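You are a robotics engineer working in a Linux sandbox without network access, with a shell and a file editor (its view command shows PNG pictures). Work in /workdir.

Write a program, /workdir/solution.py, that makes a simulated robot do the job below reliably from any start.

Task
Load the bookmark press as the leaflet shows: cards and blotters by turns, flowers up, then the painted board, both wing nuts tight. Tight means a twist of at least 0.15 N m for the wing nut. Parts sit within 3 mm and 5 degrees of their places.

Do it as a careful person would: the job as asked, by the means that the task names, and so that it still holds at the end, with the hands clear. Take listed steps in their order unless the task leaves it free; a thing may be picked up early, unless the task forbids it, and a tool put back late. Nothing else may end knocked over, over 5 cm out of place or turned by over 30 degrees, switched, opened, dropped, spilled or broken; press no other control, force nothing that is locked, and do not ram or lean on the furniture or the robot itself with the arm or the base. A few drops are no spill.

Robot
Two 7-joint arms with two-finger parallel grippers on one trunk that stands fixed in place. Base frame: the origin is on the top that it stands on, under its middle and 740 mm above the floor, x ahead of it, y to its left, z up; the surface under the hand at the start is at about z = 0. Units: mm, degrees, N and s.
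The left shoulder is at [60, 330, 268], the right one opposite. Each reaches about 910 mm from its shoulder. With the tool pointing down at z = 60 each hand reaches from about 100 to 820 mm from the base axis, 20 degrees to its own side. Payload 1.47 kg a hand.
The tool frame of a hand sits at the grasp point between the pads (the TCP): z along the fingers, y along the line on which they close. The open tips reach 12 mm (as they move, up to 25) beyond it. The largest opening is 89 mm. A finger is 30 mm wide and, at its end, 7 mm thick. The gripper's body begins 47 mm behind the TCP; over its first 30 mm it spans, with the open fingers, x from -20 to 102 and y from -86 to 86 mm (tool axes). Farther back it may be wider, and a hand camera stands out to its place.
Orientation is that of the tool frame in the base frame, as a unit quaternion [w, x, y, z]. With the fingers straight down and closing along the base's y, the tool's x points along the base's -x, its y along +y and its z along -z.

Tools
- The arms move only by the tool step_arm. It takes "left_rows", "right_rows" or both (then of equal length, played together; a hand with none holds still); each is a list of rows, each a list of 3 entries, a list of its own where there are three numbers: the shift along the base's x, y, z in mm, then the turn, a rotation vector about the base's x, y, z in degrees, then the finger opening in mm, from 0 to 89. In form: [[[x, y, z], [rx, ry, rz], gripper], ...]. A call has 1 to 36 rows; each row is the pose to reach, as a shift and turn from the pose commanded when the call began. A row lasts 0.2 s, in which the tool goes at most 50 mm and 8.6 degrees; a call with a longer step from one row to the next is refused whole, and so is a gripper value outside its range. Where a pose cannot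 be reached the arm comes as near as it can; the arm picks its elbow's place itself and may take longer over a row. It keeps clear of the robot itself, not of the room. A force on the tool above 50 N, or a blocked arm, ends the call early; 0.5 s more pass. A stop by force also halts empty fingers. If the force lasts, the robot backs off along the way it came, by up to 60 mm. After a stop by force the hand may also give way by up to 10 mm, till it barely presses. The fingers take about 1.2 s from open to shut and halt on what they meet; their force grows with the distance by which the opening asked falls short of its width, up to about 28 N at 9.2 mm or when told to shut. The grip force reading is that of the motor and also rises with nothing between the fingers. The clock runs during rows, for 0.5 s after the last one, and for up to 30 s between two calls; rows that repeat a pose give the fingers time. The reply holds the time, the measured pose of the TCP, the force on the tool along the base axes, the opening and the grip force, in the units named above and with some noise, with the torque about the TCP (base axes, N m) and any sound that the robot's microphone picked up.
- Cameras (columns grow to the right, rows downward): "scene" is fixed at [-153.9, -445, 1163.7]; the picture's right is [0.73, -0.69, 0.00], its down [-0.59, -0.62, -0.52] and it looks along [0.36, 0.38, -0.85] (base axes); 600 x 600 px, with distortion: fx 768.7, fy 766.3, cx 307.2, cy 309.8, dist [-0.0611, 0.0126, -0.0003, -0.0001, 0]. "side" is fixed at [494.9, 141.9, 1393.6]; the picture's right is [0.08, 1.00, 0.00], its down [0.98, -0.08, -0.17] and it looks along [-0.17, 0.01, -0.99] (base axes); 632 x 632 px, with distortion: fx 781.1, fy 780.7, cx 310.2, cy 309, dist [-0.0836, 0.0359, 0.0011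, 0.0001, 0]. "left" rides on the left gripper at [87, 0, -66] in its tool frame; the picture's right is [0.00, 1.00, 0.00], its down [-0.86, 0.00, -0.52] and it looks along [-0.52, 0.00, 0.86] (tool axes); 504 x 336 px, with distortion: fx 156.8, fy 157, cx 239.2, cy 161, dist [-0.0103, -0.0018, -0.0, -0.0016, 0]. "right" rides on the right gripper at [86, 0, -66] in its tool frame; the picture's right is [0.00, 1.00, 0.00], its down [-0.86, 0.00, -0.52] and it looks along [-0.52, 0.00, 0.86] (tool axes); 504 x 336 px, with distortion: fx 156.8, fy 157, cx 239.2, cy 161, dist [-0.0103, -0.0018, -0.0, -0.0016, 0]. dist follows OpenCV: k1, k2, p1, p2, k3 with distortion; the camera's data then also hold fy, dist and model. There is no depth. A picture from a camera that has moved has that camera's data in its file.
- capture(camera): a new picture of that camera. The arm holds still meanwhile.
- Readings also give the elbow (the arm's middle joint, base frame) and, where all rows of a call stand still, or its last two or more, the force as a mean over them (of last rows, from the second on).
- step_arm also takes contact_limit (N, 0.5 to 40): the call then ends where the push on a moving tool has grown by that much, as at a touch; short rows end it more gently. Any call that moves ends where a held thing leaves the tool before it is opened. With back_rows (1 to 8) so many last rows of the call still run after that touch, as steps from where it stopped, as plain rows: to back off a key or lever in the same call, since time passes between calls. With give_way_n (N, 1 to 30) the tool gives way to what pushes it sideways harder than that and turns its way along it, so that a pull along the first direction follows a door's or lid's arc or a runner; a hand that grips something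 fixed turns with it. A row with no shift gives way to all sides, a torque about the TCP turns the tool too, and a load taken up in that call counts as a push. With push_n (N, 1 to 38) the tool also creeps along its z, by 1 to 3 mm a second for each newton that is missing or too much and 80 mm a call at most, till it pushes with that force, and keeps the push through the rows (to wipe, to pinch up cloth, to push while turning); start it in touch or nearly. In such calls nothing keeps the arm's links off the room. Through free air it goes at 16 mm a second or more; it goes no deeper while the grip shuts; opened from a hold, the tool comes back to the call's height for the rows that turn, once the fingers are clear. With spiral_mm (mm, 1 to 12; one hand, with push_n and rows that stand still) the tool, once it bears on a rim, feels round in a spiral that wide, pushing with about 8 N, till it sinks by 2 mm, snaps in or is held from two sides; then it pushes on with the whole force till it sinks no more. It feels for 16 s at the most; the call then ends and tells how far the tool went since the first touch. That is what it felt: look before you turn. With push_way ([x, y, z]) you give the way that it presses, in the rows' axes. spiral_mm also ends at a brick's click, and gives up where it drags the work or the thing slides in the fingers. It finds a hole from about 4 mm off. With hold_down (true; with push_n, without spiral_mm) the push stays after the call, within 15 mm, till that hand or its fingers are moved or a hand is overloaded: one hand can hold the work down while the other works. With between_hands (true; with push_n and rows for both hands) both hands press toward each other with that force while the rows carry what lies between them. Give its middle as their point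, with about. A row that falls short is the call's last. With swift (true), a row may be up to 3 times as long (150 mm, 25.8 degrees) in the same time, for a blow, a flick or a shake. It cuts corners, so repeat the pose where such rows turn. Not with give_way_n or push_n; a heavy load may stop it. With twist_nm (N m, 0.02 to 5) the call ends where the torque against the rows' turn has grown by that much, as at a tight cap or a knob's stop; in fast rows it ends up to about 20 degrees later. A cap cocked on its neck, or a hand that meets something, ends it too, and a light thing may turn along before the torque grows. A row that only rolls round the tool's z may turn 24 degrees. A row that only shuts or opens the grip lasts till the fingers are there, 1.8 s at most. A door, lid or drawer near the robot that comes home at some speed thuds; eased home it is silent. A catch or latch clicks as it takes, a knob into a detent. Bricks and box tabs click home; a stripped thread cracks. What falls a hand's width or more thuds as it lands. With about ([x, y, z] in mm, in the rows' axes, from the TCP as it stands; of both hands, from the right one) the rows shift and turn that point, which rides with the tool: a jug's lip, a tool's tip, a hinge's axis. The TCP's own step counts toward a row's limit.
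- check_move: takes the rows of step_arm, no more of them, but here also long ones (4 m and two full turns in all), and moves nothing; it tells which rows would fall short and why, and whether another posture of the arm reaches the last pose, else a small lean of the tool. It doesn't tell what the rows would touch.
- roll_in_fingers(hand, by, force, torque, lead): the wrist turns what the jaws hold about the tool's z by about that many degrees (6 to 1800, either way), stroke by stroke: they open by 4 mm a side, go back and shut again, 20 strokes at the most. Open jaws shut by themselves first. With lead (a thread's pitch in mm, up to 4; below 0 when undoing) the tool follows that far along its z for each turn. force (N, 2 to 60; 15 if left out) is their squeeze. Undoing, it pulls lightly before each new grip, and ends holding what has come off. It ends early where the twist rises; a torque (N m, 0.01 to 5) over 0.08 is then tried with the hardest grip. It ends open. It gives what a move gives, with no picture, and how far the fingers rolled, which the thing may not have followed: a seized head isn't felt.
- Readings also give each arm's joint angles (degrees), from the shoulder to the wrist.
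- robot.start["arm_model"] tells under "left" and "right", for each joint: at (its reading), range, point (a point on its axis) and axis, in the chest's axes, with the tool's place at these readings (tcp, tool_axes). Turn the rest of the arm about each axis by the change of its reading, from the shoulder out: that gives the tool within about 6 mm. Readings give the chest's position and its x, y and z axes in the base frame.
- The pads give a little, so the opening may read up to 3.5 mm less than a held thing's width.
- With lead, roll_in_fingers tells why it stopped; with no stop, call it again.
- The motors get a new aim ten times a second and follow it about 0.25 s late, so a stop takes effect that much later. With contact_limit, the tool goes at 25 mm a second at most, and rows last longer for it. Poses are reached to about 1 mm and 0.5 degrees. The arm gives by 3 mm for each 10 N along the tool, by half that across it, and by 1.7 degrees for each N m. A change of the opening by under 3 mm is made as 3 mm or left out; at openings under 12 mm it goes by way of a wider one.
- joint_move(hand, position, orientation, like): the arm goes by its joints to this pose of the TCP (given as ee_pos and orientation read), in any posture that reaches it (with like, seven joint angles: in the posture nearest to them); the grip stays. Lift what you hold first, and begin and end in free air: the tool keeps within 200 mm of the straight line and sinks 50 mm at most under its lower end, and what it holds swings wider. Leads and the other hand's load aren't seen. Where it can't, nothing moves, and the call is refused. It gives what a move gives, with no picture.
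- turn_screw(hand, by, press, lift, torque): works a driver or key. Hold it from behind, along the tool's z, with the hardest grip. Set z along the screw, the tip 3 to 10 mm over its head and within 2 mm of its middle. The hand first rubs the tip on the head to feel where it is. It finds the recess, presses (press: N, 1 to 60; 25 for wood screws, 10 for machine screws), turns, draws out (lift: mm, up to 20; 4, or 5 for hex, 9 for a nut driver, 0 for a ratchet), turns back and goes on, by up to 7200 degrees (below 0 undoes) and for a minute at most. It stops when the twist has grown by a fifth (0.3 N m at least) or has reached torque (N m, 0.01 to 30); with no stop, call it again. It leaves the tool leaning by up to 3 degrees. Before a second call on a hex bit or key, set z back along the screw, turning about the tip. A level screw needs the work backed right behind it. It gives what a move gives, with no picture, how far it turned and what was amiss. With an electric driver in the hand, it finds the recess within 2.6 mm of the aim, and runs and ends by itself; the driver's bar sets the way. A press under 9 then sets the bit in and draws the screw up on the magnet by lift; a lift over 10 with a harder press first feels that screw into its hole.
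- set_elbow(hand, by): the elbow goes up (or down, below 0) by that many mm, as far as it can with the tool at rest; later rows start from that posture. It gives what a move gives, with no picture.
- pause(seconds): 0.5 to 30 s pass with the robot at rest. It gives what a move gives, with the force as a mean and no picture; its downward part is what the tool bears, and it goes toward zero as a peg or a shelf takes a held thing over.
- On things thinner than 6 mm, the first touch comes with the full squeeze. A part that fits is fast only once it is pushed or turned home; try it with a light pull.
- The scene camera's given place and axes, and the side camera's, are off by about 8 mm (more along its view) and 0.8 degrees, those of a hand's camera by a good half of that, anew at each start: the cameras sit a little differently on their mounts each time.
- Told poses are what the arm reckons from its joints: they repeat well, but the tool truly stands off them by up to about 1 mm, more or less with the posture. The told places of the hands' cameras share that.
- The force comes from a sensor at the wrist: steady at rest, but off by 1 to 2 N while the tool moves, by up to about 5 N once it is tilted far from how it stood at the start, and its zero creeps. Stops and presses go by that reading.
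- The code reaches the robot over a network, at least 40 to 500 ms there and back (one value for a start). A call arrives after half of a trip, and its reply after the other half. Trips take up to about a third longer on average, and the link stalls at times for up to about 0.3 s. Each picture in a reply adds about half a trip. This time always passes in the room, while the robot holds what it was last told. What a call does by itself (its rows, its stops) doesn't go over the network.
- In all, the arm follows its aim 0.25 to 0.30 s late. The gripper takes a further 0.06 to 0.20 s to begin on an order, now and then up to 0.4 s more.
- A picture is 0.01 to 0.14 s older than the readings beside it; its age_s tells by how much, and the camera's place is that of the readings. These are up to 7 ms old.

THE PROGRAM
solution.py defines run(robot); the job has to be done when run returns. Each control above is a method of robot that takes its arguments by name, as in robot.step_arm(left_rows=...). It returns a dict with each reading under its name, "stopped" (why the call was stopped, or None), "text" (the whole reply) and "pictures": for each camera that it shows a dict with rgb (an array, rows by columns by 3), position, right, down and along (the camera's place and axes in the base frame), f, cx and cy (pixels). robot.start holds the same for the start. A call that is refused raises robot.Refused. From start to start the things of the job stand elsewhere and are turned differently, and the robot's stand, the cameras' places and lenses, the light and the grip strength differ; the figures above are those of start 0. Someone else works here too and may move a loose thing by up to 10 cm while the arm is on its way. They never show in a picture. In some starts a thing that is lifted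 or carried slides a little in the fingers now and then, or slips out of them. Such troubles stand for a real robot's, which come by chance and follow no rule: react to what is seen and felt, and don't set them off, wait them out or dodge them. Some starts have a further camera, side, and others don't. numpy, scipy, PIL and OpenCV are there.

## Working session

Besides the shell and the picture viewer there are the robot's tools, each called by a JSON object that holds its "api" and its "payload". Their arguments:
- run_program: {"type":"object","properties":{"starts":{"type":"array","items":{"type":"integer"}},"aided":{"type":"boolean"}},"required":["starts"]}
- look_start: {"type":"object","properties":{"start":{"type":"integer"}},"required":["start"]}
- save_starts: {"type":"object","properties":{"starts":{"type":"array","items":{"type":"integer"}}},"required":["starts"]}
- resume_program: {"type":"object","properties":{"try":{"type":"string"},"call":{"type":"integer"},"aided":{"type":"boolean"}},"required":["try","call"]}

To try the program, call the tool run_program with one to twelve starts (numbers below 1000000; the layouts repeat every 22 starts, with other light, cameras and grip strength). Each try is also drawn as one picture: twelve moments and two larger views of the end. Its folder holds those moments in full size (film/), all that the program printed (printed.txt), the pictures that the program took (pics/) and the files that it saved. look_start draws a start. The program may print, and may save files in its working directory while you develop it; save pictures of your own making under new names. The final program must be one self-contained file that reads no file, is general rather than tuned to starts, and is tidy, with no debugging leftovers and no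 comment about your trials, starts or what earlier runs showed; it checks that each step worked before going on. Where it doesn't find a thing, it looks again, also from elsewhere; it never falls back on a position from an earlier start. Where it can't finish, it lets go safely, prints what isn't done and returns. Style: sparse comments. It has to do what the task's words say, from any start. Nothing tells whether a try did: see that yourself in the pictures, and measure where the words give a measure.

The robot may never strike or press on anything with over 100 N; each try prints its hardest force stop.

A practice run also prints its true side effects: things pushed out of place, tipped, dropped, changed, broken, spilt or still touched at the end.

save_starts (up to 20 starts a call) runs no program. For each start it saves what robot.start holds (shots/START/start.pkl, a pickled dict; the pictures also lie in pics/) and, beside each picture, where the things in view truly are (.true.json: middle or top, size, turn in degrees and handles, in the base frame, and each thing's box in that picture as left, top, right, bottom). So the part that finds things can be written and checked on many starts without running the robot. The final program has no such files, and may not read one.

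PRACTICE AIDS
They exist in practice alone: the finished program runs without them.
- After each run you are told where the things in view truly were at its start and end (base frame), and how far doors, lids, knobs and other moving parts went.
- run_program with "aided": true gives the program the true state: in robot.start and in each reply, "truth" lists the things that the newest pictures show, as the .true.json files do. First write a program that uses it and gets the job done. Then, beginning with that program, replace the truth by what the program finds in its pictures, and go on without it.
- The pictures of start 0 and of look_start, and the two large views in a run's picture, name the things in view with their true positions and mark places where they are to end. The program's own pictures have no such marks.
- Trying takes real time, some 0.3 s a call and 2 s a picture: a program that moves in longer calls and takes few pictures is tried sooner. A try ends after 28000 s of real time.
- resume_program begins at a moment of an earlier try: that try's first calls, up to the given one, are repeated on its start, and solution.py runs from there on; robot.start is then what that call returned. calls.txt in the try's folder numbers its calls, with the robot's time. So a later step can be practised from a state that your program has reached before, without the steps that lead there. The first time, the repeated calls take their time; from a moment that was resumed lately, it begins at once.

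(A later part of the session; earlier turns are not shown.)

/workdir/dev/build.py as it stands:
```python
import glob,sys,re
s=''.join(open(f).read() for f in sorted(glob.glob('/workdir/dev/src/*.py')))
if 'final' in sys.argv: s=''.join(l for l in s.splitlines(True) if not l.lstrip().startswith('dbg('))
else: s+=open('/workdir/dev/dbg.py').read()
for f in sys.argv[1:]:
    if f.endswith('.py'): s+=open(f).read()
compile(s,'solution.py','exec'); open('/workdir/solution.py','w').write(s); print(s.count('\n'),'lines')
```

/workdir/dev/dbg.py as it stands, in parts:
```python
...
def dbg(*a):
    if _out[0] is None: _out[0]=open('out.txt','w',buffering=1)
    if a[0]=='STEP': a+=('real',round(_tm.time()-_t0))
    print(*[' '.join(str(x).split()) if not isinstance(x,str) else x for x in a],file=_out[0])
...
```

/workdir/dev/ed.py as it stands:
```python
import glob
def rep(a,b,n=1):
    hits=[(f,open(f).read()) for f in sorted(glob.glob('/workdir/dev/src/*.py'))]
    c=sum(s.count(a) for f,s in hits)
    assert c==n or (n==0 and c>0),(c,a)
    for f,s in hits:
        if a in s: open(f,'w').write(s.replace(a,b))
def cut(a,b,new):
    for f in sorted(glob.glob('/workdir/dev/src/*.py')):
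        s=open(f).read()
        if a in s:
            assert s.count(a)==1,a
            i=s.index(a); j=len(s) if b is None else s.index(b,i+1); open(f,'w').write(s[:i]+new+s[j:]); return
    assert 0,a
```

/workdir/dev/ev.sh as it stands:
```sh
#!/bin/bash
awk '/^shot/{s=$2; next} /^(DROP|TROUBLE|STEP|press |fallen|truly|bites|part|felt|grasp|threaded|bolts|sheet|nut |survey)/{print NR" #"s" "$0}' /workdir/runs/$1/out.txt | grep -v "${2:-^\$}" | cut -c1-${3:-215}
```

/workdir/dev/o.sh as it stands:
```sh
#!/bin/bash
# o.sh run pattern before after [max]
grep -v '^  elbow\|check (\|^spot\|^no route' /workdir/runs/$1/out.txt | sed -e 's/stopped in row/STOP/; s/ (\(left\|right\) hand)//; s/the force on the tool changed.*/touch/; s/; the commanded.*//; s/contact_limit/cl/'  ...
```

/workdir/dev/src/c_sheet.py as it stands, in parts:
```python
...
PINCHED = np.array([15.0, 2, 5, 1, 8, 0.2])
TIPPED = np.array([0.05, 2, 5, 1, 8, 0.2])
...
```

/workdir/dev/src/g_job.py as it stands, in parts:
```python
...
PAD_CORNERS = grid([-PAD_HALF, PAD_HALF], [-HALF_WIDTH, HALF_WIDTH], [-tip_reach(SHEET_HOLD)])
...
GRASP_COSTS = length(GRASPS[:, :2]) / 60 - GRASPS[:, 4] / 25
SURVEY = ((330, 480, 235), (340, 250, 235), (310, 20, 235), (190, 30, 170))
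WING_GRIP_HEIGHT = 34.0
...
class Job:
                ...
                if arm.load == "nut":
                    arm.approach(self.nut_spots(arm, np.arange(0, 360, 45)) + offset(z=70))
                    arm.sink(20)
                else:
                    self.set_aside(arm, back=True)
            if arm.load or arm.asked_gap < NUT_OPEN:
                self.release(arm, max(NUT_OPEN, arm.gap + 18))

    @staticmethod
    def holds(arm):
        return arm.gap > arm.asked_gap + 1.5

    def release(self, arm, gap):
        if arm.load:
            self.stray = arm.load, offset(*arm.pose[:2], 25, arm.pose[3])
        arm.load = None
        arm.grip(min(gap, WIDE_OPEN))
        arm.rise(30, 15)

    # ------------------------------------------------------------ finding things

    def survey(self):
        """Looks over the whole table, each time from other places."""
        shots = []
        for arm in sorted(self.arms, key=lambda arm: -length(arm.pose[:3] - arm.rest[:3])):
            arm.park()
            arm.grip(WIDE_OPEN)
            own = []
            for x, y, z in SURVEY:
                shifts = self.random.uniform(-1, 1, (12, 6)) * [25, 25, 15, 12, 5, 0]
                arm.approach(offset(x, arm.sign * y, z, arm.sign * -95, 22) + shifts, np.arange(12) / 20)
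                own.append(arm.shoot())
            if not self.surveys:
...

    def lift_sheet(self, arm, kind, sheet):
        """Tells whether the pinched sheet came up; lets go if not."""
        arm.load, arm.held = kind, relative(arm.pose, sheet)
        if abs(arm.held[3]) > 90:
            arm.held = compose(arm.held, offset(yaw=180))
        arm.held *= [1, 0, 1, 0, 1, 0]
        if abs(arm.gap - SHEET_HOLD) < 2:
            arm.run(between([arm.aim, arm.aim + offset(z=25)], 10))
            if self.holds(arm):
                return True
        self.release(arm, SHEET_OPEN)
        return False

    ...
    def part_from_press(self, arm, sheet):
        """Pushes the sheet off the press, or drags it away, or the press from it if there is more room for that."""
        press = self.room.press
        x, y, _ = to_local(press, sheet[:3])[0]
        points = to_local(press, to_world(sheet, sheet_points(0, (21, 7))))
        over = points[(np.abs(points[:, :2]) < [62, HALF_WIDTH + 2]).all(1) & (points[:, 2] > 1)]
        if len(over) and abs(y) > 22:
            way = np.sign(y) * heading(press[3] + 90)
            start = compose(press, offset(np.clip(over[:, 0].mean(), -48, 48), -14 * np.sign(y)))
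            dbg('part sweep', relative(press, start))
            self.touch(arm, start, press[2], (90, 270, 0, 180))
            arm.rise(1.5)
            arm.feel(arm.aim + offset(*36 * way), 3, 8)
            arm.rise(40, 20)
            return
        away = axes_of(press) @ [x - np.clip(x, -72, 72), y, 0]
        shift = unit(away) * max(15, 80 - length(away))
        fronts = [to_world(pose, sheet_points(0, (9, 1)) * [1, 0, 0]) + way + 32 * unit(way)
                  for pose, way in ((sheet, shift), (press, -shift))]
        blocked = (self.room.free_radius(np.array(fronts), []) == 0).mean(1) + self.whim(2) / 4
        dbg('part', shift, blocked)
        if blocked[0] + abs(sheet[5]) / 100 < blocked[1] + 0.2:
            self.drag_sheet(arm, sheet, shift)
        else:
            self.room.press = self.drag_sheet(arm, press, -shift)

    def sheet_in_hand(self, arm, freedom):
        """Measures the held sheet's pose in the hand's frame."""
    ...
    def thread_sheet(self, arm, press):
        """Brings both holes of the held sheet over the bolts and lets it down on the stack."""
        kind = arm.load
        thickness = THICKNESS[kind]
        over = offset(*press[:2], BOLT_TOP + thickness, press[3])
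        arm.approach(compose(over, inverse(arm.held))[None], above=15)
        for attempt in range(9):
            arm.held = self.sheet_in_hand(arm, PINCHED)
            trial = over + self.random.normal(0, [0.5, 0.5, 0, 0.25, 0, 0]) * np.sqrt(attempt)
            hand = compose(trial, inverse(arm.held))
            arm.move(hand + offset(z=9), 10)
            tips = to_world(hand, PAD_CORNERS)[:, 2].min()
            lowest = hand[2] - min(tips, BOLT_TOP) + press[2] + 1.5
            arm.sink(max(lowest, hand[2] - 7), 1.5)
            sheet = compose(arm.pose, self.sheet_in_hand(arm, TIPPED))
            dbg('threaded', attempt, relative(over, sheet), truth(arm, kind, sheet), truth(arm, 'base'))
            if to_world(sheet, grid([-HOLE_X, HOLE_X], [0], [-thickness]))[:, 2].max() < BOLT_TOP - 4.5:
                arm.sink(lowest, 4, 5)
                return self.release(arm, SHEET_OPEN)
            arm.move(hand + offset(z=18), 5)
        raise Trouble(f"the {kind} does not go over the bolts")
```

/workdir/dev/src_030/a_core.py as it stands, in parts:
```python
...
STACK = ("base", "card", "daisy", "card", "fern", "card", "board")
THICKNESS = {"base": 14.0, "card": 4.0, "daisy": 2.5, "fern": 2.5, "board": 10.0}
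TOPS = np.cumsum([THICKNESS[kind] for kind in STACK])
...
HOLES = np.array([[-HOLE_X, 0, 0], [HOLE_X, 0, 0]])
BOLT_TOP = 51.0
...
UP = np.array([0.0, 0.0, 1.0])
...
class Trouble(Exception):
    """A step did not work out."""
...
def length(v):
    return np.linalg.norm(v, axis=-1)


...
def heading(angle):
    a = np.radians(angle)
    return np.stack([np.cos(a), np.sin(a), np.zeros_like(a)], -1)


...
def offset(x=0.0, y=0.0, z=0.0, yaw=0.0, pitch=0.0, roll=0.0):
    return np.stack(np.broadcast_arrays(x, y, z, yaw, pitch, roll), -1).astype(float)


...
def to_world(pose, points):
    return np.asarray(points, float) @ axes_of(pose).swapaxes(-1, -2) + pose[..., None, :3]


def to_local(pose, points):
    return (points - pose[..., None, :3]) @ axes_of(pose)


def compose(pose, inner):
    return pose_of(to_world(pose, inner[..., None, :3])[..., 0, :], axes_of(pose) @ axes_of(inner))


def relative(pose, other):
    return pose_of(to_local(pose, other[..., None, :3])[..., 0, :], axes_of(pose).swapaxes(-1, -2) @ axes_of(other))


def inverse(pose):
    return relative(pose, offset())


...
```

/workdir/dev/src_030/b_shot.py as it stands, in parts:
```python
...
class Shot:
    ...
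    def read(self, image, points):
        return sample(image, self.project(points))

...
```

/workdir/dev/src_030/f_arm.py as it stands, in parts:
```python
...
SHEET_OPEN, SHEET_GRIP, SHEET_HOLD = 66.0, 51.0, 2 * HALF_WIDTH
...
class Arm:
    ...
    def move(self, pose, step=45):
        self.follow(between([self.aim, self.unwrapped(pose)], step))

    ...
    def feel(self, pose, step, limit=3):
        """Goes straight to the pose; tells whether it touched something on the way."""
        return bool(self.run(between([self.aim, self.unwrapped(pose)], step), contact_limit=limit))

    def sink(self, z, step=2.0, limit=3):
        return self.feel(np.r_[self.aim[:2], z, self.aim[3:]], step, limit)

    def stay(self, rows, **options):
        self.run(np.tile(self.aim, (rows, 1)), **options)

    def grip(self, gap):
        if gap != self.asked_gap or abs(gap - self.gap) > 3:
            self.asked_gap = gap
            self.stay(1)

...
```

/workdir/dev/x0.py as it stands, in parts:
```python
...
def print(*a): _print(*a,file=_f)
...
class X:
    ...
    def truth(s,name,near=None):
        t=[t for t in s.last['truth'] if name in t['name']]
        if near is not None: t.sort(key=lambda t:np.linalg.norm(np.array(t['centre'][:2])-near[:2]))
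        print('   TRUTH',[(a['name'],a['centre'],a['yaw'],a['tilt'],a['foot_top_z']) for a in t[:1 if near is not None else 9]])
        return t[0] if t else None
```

```bash
cd /workdir && grep -n "50 N\|too high\|above" runs/031_start7/out.txt | cut -c1-220 | head; dev/o.sh 031_start8 'does not go over' 62 0 1 | grep -v '^ *[lr] ' ; dev/o.sh 031_start16 'does not go over' 72 0 1 | grep -v '^ *[lr] '; dev/o.sh 031_start16 'askew' 16 0 1
```

```text
1668:  r 1921.3 [306.8 154.4 33.6 -9.52 -0.21 0.25] 51.2 [-0.1, 0.1, 0.3] 0.01 {'push_n': 8} stopped in row 2 (right hand): the force on the tool passed its limit at 50 N (the readings are from after the stop) 
sheet [313.83 526.01 23.21 78.1 0.43 -1.53] ('T', [315.0, 526.0, 20.0], -102.0, 0)
grasp [-4. -0.34 12.8 -0. -0. 1.53] [0. 0. 0. 0.23 0.27 0.27 0.3 0.03 0.16 0. 0. 0.13 0.4 0.43 0.42 0.26 0.03 0.01] #92
fit card 1 [313.87 525.92 23.05 77.98 0.39 -1.52] 0.83 1.0 1.0
held [ 3.31 -0.3 -14.29 0.12 -0.41 -0.02] 0.94
held [ 3.52 0.04 -12.4 0.28 -1.59 0.03] 0.81
threaded 0 [ 0.21 0.03 -5.5 0.26 -1.5 0.1 ] ('T', [270.0, 201.0, 46.0], -101.0, 0) ('T', [270.0, 201.0, 25.0], 79.0, 0)
held [ 3.81 0.01 -14.36 0.14 -0.37 -0.02] 0.94
held [ 3.42 -0.08 -12.38 0.24 -1.56 0.01] 0.79
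threaded 1 [ 0.75 -0.58 -4.8 0.06 -1.15 0.06] ('T', [270.0, 201.0, 16.0], -101.0, 0) ('T', [270.0, 201.0, 25.0], 79.0, 0)
held [ 3.45 0.06 -14.14 0.11 -0.47 -0.01] 0.92
held [ 3.5 0.01 -12.19 0.23 -1.71 0.04] 0.75
threaded 2 [ 0.91 -0.42 -5.22 0.05 -1.32 -0.08] ('T', [270.0, 201.0, 16.0], -101.0, 0) ('T', [270.0, 201.0, 25.0], 79.0, 0)
held [ 3.38 -0.02 -14.39 0.1 -0.49 -0.01] 0.92
held [ 3.61 0.01 -14.11 0.34 -0.4 -0.08] 0.91
threaded 3 [ 1.02 -0.12 -0.44 -0.41 0.09 -0.13] ('T', [270.0, 202.0, 53.0], -102.0, 0) ('T', [270.0, 201.0, 25.0], 79.0, 0)
held [ 3.62 0.52 -14.42 0.33 -0.57 -0.02] 0.92
held [ 3.62 -0.03 -13.79 0.3 -0.46 -0.08] 0.92
threaded 4 [-1.98 -0.75 -0.21 -0.44 -0.07 -0.2 ] ('T', [270.0, 198.0, 53.0], -102.0, 0) ('T', [270.0, 201.0, 25.0], 79.0, 0)
held [ 3.7 -0.21 -13.54 0.17 -0.46 -0.02] 0.94
held [ 3.52 -0.04 -13.82 0.24 -0.72 0.01] 0.92
threaded 5 [-0.51 0.15 -0.57 -0.51 0.11 0.26] ('T', [270.0, 201.0, 16.0], -101.0, 0) ('T', [270.0, 201.0, 25.0], 79.0, 0)
held [ 3.87 -0.14 -14.43 0.13 -0.46 0.02] 0.92
held [ 3.51 -0.07 -12.06 0.13 -1.64 0.04] 0.79
threaded 6 [-0.05 0.87 -4.49 0.28 -1.24 -0.08] ('T', [269.0, 201.0, 47.0], -101.0, 0) ('T', [270.0, 201.0, 25.0], 79.0, 0)
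held [ 3.75 -0.2 -14.28 0.14 -0.52 -0.01] 0.94
held [ 3.83 -0.02 -14.4 0.3 -0.46 -0.09] 0.91
threaded 7 [ 0.82 -1.7 -0.84 0.86 0.1 -0.22] ('T', [272.0, 201.0, 53.0], -100.0, 0) ('T', [270.0, 201.0, 25.0], 79.0, 0)
held [ 3.44 -0.18 -14.38 0.06 -0.4 -0.01] 0.92
held [ 3.53 -0.02 -13.79 0.34 -0.36 -0.11] 0.89
threaded 8 [-1.26 -0.41 -0.11 1.38 -0.09 0.12] ('T', [270.0, 199.0, 53.0], -100.0, 0) ('T', [270.0, 201.0, 25.0], 79.0, 0)
TROUBLE the card does not go over the bolts
fit card 2 [382.55 105.07 17.75 71.19 -0.08 -0.03] 0.86 0.98 1.0
bolts [38 38] [37 37]
press left 1 [382.55 105.07 18. 71.19 0. 0. ]  ('T', [381.0, 106.0, 25.0], -109.0, 0)
sight [-0.09 -0.22 -0.22 0.01 -0.06 0.02] 0.96
fit daisy 2 [296.98 110.06 2.71 69.22 0.05 0.81] 1.0 1.0 0.92
sheet [296.98 110.06 2.71 69.22 0.05 0.81] ('T', [297.0, 110.0, 1.0], -111.0, 0)
grasp [-4. -0. 19.59 0. -0. 0. ] [0. 0. 0. 0. 0. 0. 0. 0. 0. 0. 0. 0. 0. 0. 0. 0. 0. 0.] #96
fit daisy 1 [296.85 109.81 2.58 69.23 0. 0. ] 1.0 1.0 0.92
held [ 4.39 -0.31 -19.97 0.3 -0.15 -0.01] 1.0
held [ 4.11 -0.07 -19.68 0.26 -0.26 0.05] 0.98
threaded 0 [ 0.05 -0.17 -0.99 -0.06 -0.1 0.03] ('T', [383.0, 105.0, 52.0], -109.0, 0) ('T', [381.0, 106.0, 25.0], -109.0, 0)
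held [ 4.11 0.06 -19.73 0.33 -0.15 -0.01] 1.0
held [ 4.29 0.02 -19.28 0.51 -0.34 -0.08] 1.0
threaded 1 [-0.78 0.42 -0.79 0.19 -0.18 -0.11] ('T', [382.0, 104.0, 51.0], -109.0, 0) ('T', [381.0, 106.0, 25.0], -109.0, 0)
held [ 4.38 -0.39 -19.41 0.32 -0.23 0. ] 0.98
held [ 4.23 -0.04 -19.26 0.3 -0.22 0.03] 0.98
threaded 2 [-1.4 -1.38 -0.17 -0.53 -0.16 -0.06] ('T', [383.0, 103.0, 52.0], -110.0, 0) ('T', [381.0, 106.0, 25.0], -109.0, 0)
held [ 4.59 0.07 -19.8 0.25 -0.32 0. ] 0.98
held [ 4.65 0.04 -19.43 0.24 -0.43 0.04] 1.0
threaded 3 [-1.11 0.09 -0.66 -0.24 -0.11 -0.01] ('T', [382.0, 104.0, 52.0], -109.0, 0) ('T', [382.0, 106.0, 25.0], -109.0, 0)
held [ 4.58 -0.21 -19.9 0.35 -0.45 -0. ] 0.98
held [ 4.42 -0.07 -19.38 0.49 -0.34 -0.03] 0.98
threaded 4 [-0.55 -0.53 -0.51 0.32 0.07 -0.01] ('T', [383.0, 104.0, 52.0], -109.0, 0) ('T', [382.0, 105.0, 25.0], -109.0, 0)
held [ 4.61 -0. -19.55 0.41 -0.41 -0. ] 0.98
held [ 4.43 -0.08 -19.14 0.49 -0.4 -0.02] 0.98
threaded 5 [-1.91 0.25 -0.16 0.32 -0.14 0.02] ('T', [382.0, 103.0, 52.0], -109.0, 0) ('T', [382.0, 105.0, 25.0], -109.0, 0)
held [ 4.5 -0.06 -19.69 0.42 -0.48 -0. ] 0.98
held [ 4.42 -0.06 -19.5 0.48 -0.73 -0.07] 0.98
threaded 6 [-0.6 -0.2 -0.46 -0.1 0.1 -0.04] ('T', [383.0, 104.0, 52.0], -109.0, 0) ('T', [382.0, 105.0, 25.0], -109.0, 0)
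held [ 4.63 -0.05 -19.45 0.38 -0.75 -0.01] 0.98
held [ 4.24 -0.11 -19.71 0.22 -0.88 0.06] 0.98
threaded 7 [ 0.06 -1.95 -0.76 0.37 -0.15 0.02] ('T', [384.0, 104.0, 52.0], -109.0, 0) ('T', [382.0, 105.0, 25.0], -109.0, 0)
held [ 4.11 -0.18 -19.44 0.28 -0.91 -0. ] 0.98
held [ 4.35 0.04 -19.3 0.52 -0.79 -0.07] 1.0
threaded 8 [ 1.35 -2.11 -0.24 0.1 -0.14 -0.17] ('T', [385.0, 105.0, 52.0], -109.0, 0) ('T', [382.0, 105.0, 25.0], -109.0, 0)
TROUBLE the daisy does not go over the bolts
  l 1340.3 [360.2 33.1 67.7 71.04 -0.41 -0.01] 56.1 [-0.1, 1.1, -0.1] 0.0 {'cl': 3} STOP 9: touch  #200
held [ 74.93 0.29 -13.84 0.44 -0.3 0.01] 0.48
threaded 3 [ 0.31 0.04 -0.6 -0.26 -0.71 -0. ] ('T', [384.0, 104.0, 16.0], -109.0, 0) ('T', [383.0, 105.0, 25.0], -109.0, 0)
  l 1342.2 [360.2 32.8 86. 71.04 -0.41 -0.01] 56.1 [0.1, 0.5, 0.0] 0.0    #201
held [ 74.07 0.56 -13.41 0.34 0.41 -0. ] 0.68
  l 1343.6 [361.4 32.5 77.2 71.45 -0.41 -0.01] 56.1 [-0.5, 0.7, -0.5] 0.0   
  l 1345.8 [361.8 32.3 68.3 71.45 -0.41 -0.01] 56.1 [0.2, 0.4, 0.1] 0.01 {'cl': 3} STOP 8: touch  #202
held [ 76.4 0.79 -14.01 0.28 -1.08 0.03] 0.48
threaded 4 [ 1.52 -0.7 -0.16 -0.01 -1.5 0.01] ('T', [384.0, 105.0, 22.0], -109.0, 0) ('T', [383.0, 105.0, 25.0], -109.0, 0)
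  l 1347.7 [362.3 33.1 86.2 71.45 -0.41 -0.01] 56.1 [0.2, 0.6, -0.4] -0.01    #203
held [ 73.99 0.6 -13.28 0.55 0.24 0.01] 0.36
  l 1349.0 [361.3 34.7 76.5 71.04 -0.35 -0.11] 56.1 [0.1, 0.5, -0.6] 0.01   
  l 1351.3 [361.7 34.5 68.1 71.04 -0.35 -0.11] 56.1 [-0.1, 0.9, 0.3] 0.01 {'cl': 3} STOP 8: touch  #204
held [ 75.26 0.45 -13.84 0.37 -0.38 0.02] 0.64
threaded 5 [ 2.43 -0.82 -0.29 -0.33 -0.73 -0.09] ('T', [384.0, 105.0, 22.0], -109.0, 0) ('T', [383.0, 105.0, 25.0], -109.0, 0)
  l 1353.2 [361.5 34.2 86.3 71.04 -0.35 -0.11] 56.1 [0.0, 0.7, -0.7] 0.0    #205
TROUBLE the card is askew in the fingers
```

```bash
cd /workdir && dev/o.sh 031_start8 'threaded 0 \[ 0.21 0.03 -5.5' 6 6 1; dev/ev.sh 031_start8 'bolts\|survey\|bites\|grasp' 140 | grep -A24 -m1 'go over' | tail -8;  dev/ev.sh 031_start8 'bolts\|survey\|bites' 140 | tail -32; sed -n 1660,1670p runs/031_start7/out.txt | cut -c1-170; echo; cat runs/031_*/out.txt runs/023_*/out.txt| grep '^threaded' | awk '{print $2}' | sort | uniq -c
```

```text
  l 644.3 [313.4 522.6 60.4 78.07 0.39 -0.12] 56.0 [0.3, -0.5, -0.2] -0.01   
  l 647.4 [268.8 197.8 82.9 79.29 0.09 0.07] 56.0 [0.3, -0.6, 0.0] -0.01    #93
held [ 3.31 -0.3 -14.29 0.12 -0.41 -0.02] 0.94
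  l 648.5 [268.8 197.8 78.6 79.29 0.09 0.07] 56.0 [0.1, -0.5, 0.0] -0.01   
  l 651.3 [269. 197.9 61.9 79.29 0.09 0.07] 56.0 [0.1, -0.7, -0.2] 0.0 {'cl': 3}   #94
held [ 3.52 0.04 -12.4 0.28 -1.59 0.03] 0.81
threaded 0 [ 0.21 0.03 -5.5 0.26 -1.5 0.1 ] ('T', [270.0, 201.0, 46.0], -101.0, 0) ('T', [270.0, 201.0, 25.0], 79.0, 0)
  l 653.4 [268.8 197.9 87.4 79.29 0.43 0.2 ] 56.0 [0.4, -0.6, -0.1] -0.02    #95
held [ 3.81 0.01 -14.36 0.14 -0.37 -0.02] 0.94
  l 654.4 [269. 199.1 77.9 78.97 0.31 -0.19] 56.0 [0.5, -0.4, 0.2] -0.01   
  l 657.3 [269.6 198.5 62.6 79.13 0.41 0.04] 56.0 [0.2, -0.6, -0.1] -0.01 {'cl': 3}   #96
held [ 3.42 -0.08 -12.38 0.24 -1.56 0.01] 0.79
threaded 1 [ 0.75 -0.58 -4.8 0.06 -1.15 0.06] ('T', [270.0, 201.0, 16.0], -101.0, 0) ('T', [270.0, 201.0, 25.0], 79.0, 0)
1011 #165 press left 4 [ 269.54 200.44 27. -100.71 0. 0. ]  ('T', [270.0, 201.0, 25.0], 79.0, 0)
1024 #168 sheet [405.31 201.07 2.44 62.02 -0.38 1.87] ('T', [405.0, 201.0, 2.0], 62.0, 0)
1027 #168 grasp [-4. -0. 19.86 0. -0. 0. ] [0. 0. 0. 0. 0. 0. 0. 0. 0. 0. 0. 0. 0. 0. 0. 0. 0. 0.]
1042 #171 threaded 0 [-0.24 -0.51 -0.4 0.15 -0.36 -0.03] ('T', [270.0, 200.0, 22.0], 79.0, 0) ('T', [270.0, 201.0, 25.0], 79.0, 0)
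1050 #173 threaded 1 [-0.67 0.45 -4.45 0.01 -1.67 0.01] ('T', [270.0, 200.0, 46.0], 79.0, 0) ('T', [270.0, 200.0, 25.0], 79.0, 0)
1058 #175 threaded 2 [-0.42 0.13 -4.38 0.19 -1.6 -0.13] ('T', [270.0, 200.0, 47.0], 79.0, 0) ('T', [270.0, 200.0, 25.0], 79.0, 0)
1066 #177 threaded 3 [-1.39 -0.02 0.16 0.85 -0.35 0.14] ('T', [270.0, 199.0, 53.0], 80.0, 0) ('T', [270.0, 200.0, 25.0], 79.0, 0)
1074 #179 threaded 4 [ 1.7 -1.19 -0.16 -0.27 -0.11 0.05] ('T', [272.0, 202.0, 53.0], 79.0, 0) ('T', [270.0, 201.0, 25.0], 79.0, 0)
1082 #181 threaded 5 [-1.94 -0.87 0.53 -0.9 -0.35 -0.26] ('T', [271.0, 198.0, 53.0], 78.0, 0) ('T', [270.0, 201.0, 25.0], 79.0, 0)
1090 #183 threaded 6 [ 0.26 0.93 -4.45 0.66 -1.74 0.09] ('T', [269.0, 201.0, 46.0], 80.0, 0) ('T', [270.0, 201.0, 25.0], 79.0, 0)
1098 #185 threaded 7 [ 1.34 2.25 -0.21 0.2 -0.2 0. ] ('T', [268.0, 202.0, 52.0], 79.0, 0) ('T', [269.0, 201.0, 25.0], 79.0, 0)
1106 #187 threaded 8 [ 1.78 -0.86 -0.48 1.04 -0.14 0.05] ('T', [272.0, 202.0, 52.0], 80.0, 0) ('T', [270.0, 201.0, 25.0], 79.0, 0)
1130 #190 press left 4 [ 269.17 200.94 27. -100.74 0. 0. ]  ('T', [270.0, 201.0, 25.0], 79.0, 0)
1131 #190 fallen card [-33.63 116.16 7.93 -31.49 -14.49 -13.07] -1.02
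1132 #190 truly ('T', [270.0, 200.0, 22.0], 80.0, 0) ('T', [270.0, 201.0, 25.0], 79.0, 0)
1186 #201 press left 4 [ 269.37 200.97 27. -100.58 0. 0. ]  ('T', [270.0, 201.0, 25.0], 79.0, 0)
1192 #201 felt 26.8 27.0
1213 #203 press left 4 [ 269.24 199.74 27. -100.53 0. 0. ]  ('T', [270.0, 201.0, 25.0], 79.0, 0)
1226 #206 sheet [404.24 200.74 4.05 61.87 0.21 1.81] ('T', [405.0, 200.0, 2.0], 62.0, 0)
1229 #206 grasp [-14. 0. 18.25 0. -0. 0. ] [0. 0. 0. 0. 0. 0. 0. 0. 0. 0. 0. 0. 0. 0. 0. 0. 0. 0.]
1244 #209 threaded 0 [-0.05 0.47 -5.48 -0.12 -1.25 -0.13] ('T', [269.0, 200.0, 46.0], 79.0, 0) ('T', [270.0, 201.0, 25.0], 79.0, 0)
1252 #211 threaded 1 [-0.49 -1.9 0.02 0.26 0.06 0.08] ('T', [272.0, 199.0, 53.0], 79.0, 0) ('T', [270.0, 201.0, 25.0], 79.0, 0)
1260 #213 threaded 2 [ 0.05 0.31 -4.95 -0.52 -1.19 -0.06] ('T', [270.0, 200.0, 46.0], 79.0, 0) ('T', [270.0, 201.0, 25.0], 79.0, 0)
1268 #215 threaded 3 [-0.66 0.44 -6.61 0.21 -0.18 -0.1 ] ('T', [269.0, 200.0, 46.0], 79.0, 0) ('T', [270.0, 201.0, 25.0], 79.0, 0)
1277 #215 felt 30.4 31.0
1279 #215 STEP layer 6 (board) real 1104
1293 #217 press right 5 [ 270.04 201.63 31. -101.07 0. 0. ]  ('T', [270.0, 201.0, 25.0], 79.0, 0)
1306 #220 sheet [ 468.14 -305.58 12.2 5.44 -0.06 0.67] ('T', [468.0, -306.0, 6.0], -175.0, 0)
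1309 #220 grasp [ 4. 0.15 12.8 180. 0. 0.67] [0. 0. 0. 0. 0. 0. 0. 0. 0. 0. 0. 0. 0. 0. 0. 0. 0. 0.]
1323 #223 threaded 0 [-0.14 -0.09 0.66 -0.2 -0.13 0.18] ('T', [270.0, 202.0, 55.0], -101.0, 0) ('T', [270.0, 201.0, 25.0], 79.0, 0)
1331 #225 threaded 1 [-0.47 0.84 -6.75 0.29 0.16 -0.22] ('T', [271.0, 202.0, 49.0], -101.0, 1) ('T', [270.0, 201.0, 25.0], 79.0, 0)
1340 #225 felt 42.7 41.0
  r 1914.4 [306.8 156.5 66.6 -9.29 0.23 -0.02] 66.1 [-0.3, -0.1, 0.0] 0.0   
  elbow [ 34.6 30.3 31.2 109.2 -21.1 46.3 -93.5] 8.896010936641233
  raised [ 43.7 28.1 21.1 109.6 -13.6 44.8 -98.5] [307.1 156.3 66.5 -9.29 0.23 -0.02]
grasp [-4. 0. 18.52 0. -0. 0. ] [0.5 0.5 0.5 0.5 0.5 0.5 0.5 0.5 0.54 0.5 0.5 0.5 0.5 0.53 0.51 0.51 0.56 0.63]
shot 220
fit daisy 1 [311.83 155.9 3.44 -9.57 -0.01 0. ] 1.0 1.0 0.95
  r 1918.2 [308. 156.9 38.2 -9.64 -0.21 0.25] 65.5 [-0.3, -0.6, 1.0] 0.0 {'contact_limit': 4} stopped in row 9 (right hand): touch 
  r 1920.0 [308.1 157.3 37.6 -9.64 -0.17 0.7 ] 66.4 [-0.3, 0.2, 4.7] 0.01 {'push_n': 5}  
  r 1921.3 [306.8 154.4 33.6 -9.52 -0.21 0.25] 51.2 [-0.1, 0.1, 0.3] 0.01 {'push_n': 8} stopped in row 2 (right hand): the force on the tool passed its limit at 50 N (the
  r 1922.5 [306.7 154.4 33.5 -9.52 -0.22 0.13] 66.4 [-0.4, 0.2, -0.1] 0.0   
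  r 1923.5 [307.3 154.9 63.8 -9.52 -0.21 0.25] 66.4 [-0.2, 0.0, 0.1] 0.0   

    138 0
     24 1
     14 2
     10 3
      7 4
      5 5
      4 6
      4 7
      4 8
```

```bash
cd /workdir && cat > /tmp/e5.py <<'EOF'
exec(open('dev/ed.py').read())
rep('"board": 10.0}','"board": 12.0}')
rep('max(15, 80 - length(away))','max(28, 95 - length(away))')
cut('''    @staticmethod
    def pinch_sheet(''','    def lift_sheet','''    @staticmethod
    def pinch_sheet(arm, sheet, grasp):
        """Shuts the fingers on a sheet's edges if they get down to them, pressing meanwhile on what they rest on.
        Returns the direction away from the finger that bore more."""
        flat = sheet[2] < 7
        idle = touch = arm.moment
        if arm.feel(grasp + offset(z=2 * flat), 4.5, 4) or flat:
            arm.stay(6, push_n=5)
            touch = arm.moment
            if to_local(sheet, to_world(arm.pose, PAD_CORNERS))[:, 2].min() < 2:
                arm.asked_gap = SHEET_GRIP
                arm.stay(6, push_n=8)
        else:
            arm.grip(SHEET_GRIP)
        return np.sign((idle - touch) @ heading(grasp[3])) * heading(grasp[3] + 90)

''')
cut('        for attempt in range(9):\n            arm.held = self.sheet_in_hand','        raise Trouble(f"the {kind} does not go over','''        for shift in THREADING_SHIFTS:
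            arm.held = self.sheet_in_hand(arm, PINCHED)
            hand = compose(compose(over, shift), inverse(arm.held))
            arm.move(hand + offset(z=9), 10)
            tips = to_world(hand, PAD_CORNERS)[:, 2].min()
            lowest = hand[2] - min(tips, BOLT_TOP) + press[2] + 1.5
            for depth in (7, 12):
                touched = arm.sink(max(lowest, hand[2] - depth), 1.5)
                sheet = compose(arm.pose, self.sheet_in_hand(arm, TIPPED))
                dbg('threaded', shift[:2], depth, touched, relative(over, sheet), truth(arm, kind, sheet), truth(arm, 'base'))
                if to_world(sheet, HOLES - thickness * UP)[:, 2].max() < BOLT_TOP - 4.5:
                    arm.sink(lowest, 4, 5)
                    return self.release(arm, SHEET_OPEN)
                if touched:
                    break
            arm.move(hand + offset(z=18), 5)
''')
rep('''SURVEY = (''','''THREADING_SHIFTS = 1.1 * offset([0, 0, 0, -1, 1, -1, 1, -1, 1, 0, 0], [0, 1, -1, 0, 0, 1, -1, -1, 1, 2, -2])
SURVEY = (''')
EOF
python /tmp/e5.py && python - <<'EOF'
import glob,re,numpy as np
ok=[];bad=[]
for f in glob.glob('/workdir/runs/03[01]_*/out.txt')+glob.glob('/workdir/runs/02[39]_*/out.txt'):
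    for l in open(f):
        if l.startswith('threaded'):
            a=int(l.split()[1]); v=np.array(re.search(r'\[([^\]]*)\]',l).group(1).split(),float)
            (ok if v[2]<-4 else bad).append((a,*v[:4]))
ok=np.array(ok);bad=np.array(bad); np.set_printoptions(precision=2,suppress=True)
print(len(ok[ok[:,0]==0]),len(bad[bad[:,0]==0]))
print(ok[ok[:,0]==0].mean(0),ok[ok[:,0]==0].std(0)); print(bad[bad[:,0]==0].mean(0),bad[bad[:,0]==0].std(0))
print(ok[ok[:,0]>0].mean(0),ok[ok[:,0]>0].std(0),len(ok[ok[:,0]>0])); print(bad[bad[:,0]>0].mean(0),bad[bad[:,0]>0].std(0),len(bad[bad[:,0]>0]))
print(ok[ok[:,0]>0][:,[0,1,2,4]].T)
EOF
```

```text
168 40
[ 0.    0.03  0.02 -7.05 -0.01] [0.   0.36 0.37 0.56 0.19]
[ 0.   -0.04 -0.03 -0.7   0.08] [0.   0.59 0.6  1.13 0.27]
[ 2.31 -0.36  0.18 -6.59  0.06] [1.87 2.4  0.59 1.3  0.3 ] 45
[ 3.97 -0.04  0.08 -0.21  0.08] [2.29 1.2  1.19 1.4  0.56] 117
[[  1.     1.     3.     1.     1.     3.     1.     2.     4.     1.
    1.     1.     1.     2.     1.     3.     7.     1.     1.     2.
    1.     2.     6.     1.     1.     2.     6.     2.     3.     1.
    2.     1.     3.     7.     8.     5.     1.     1.     1.     2.
    4.     1.     1.     2.     2.  ]
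 [  0.71   0.21  -0.     0.56  -0.36  -0.69   0.51  -0.38   0.03  -0.31
    1.02  -0.41 -11.18 -11.23   0.47  -0.36   0.25   0.25   0.1    0.46
    0.75   0.91  -0.05  -0.48  -0.67  -0.42   0.26   0.05  -0.66  -0.47
    0.47   0.77   0.17  -0.12  -0.72   1.3    0.42  -0.35   0.75   1.48
    0.97  -0.52   0.27   0.16   0.06]
 [  0.16  -0.21   0.33   0.86   0.63  -0.56  -0.09   0.12  -0.3   -0.67
   -0.08   0.98  -0.29   1.85   0.19   0.09  -0.98   0.32   0.56   1.07
   -0.58  -0.42   0.87   0.34   0.45   0.13   0.93   0.31   0.44   0.84
   -0.25   0.84   0.31   0.32  -0.27  -0.3    0.3    0.22   0.53  -1.45
    0.13   0.05  -0.27   0.76  -0.29]
 [  0.06  -0.03   0.12  -0.18   0.16  -0.51   0.37   0.41  -0.02   0.18
    0.04  -0.34  -0.37  -0.19  -0.16  -0.2    0.35  -0.13   0.55   0.18
    0.06   0.05   0.28   0.25   0.01   0.19   0.66  -0.52   0.21   0.29
    0.33   0.02  -0.26   0.12   0.05  -0.17  -0.09   0.04   0.63   0.4
    0.46  -0.05   0.48  -0.59  -0.33]]
```

```bash
cd /workdir && cat > /tmp/e6.py <<'EOF'
exec(open('dev/ed.py').read())
cut('THREADING_SHIFTS = ','SURVEY = (','''# a sunflower spiral round the measured place of the bolts
THREADING_SHIFTS = [offset(*0.5 * np.sqrt(k) * heading(137.5 * k)) for k in range(12)]
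''')
EOF
python /tmp/e6.py && python dev/build.py
```

```text
1885 lines
```

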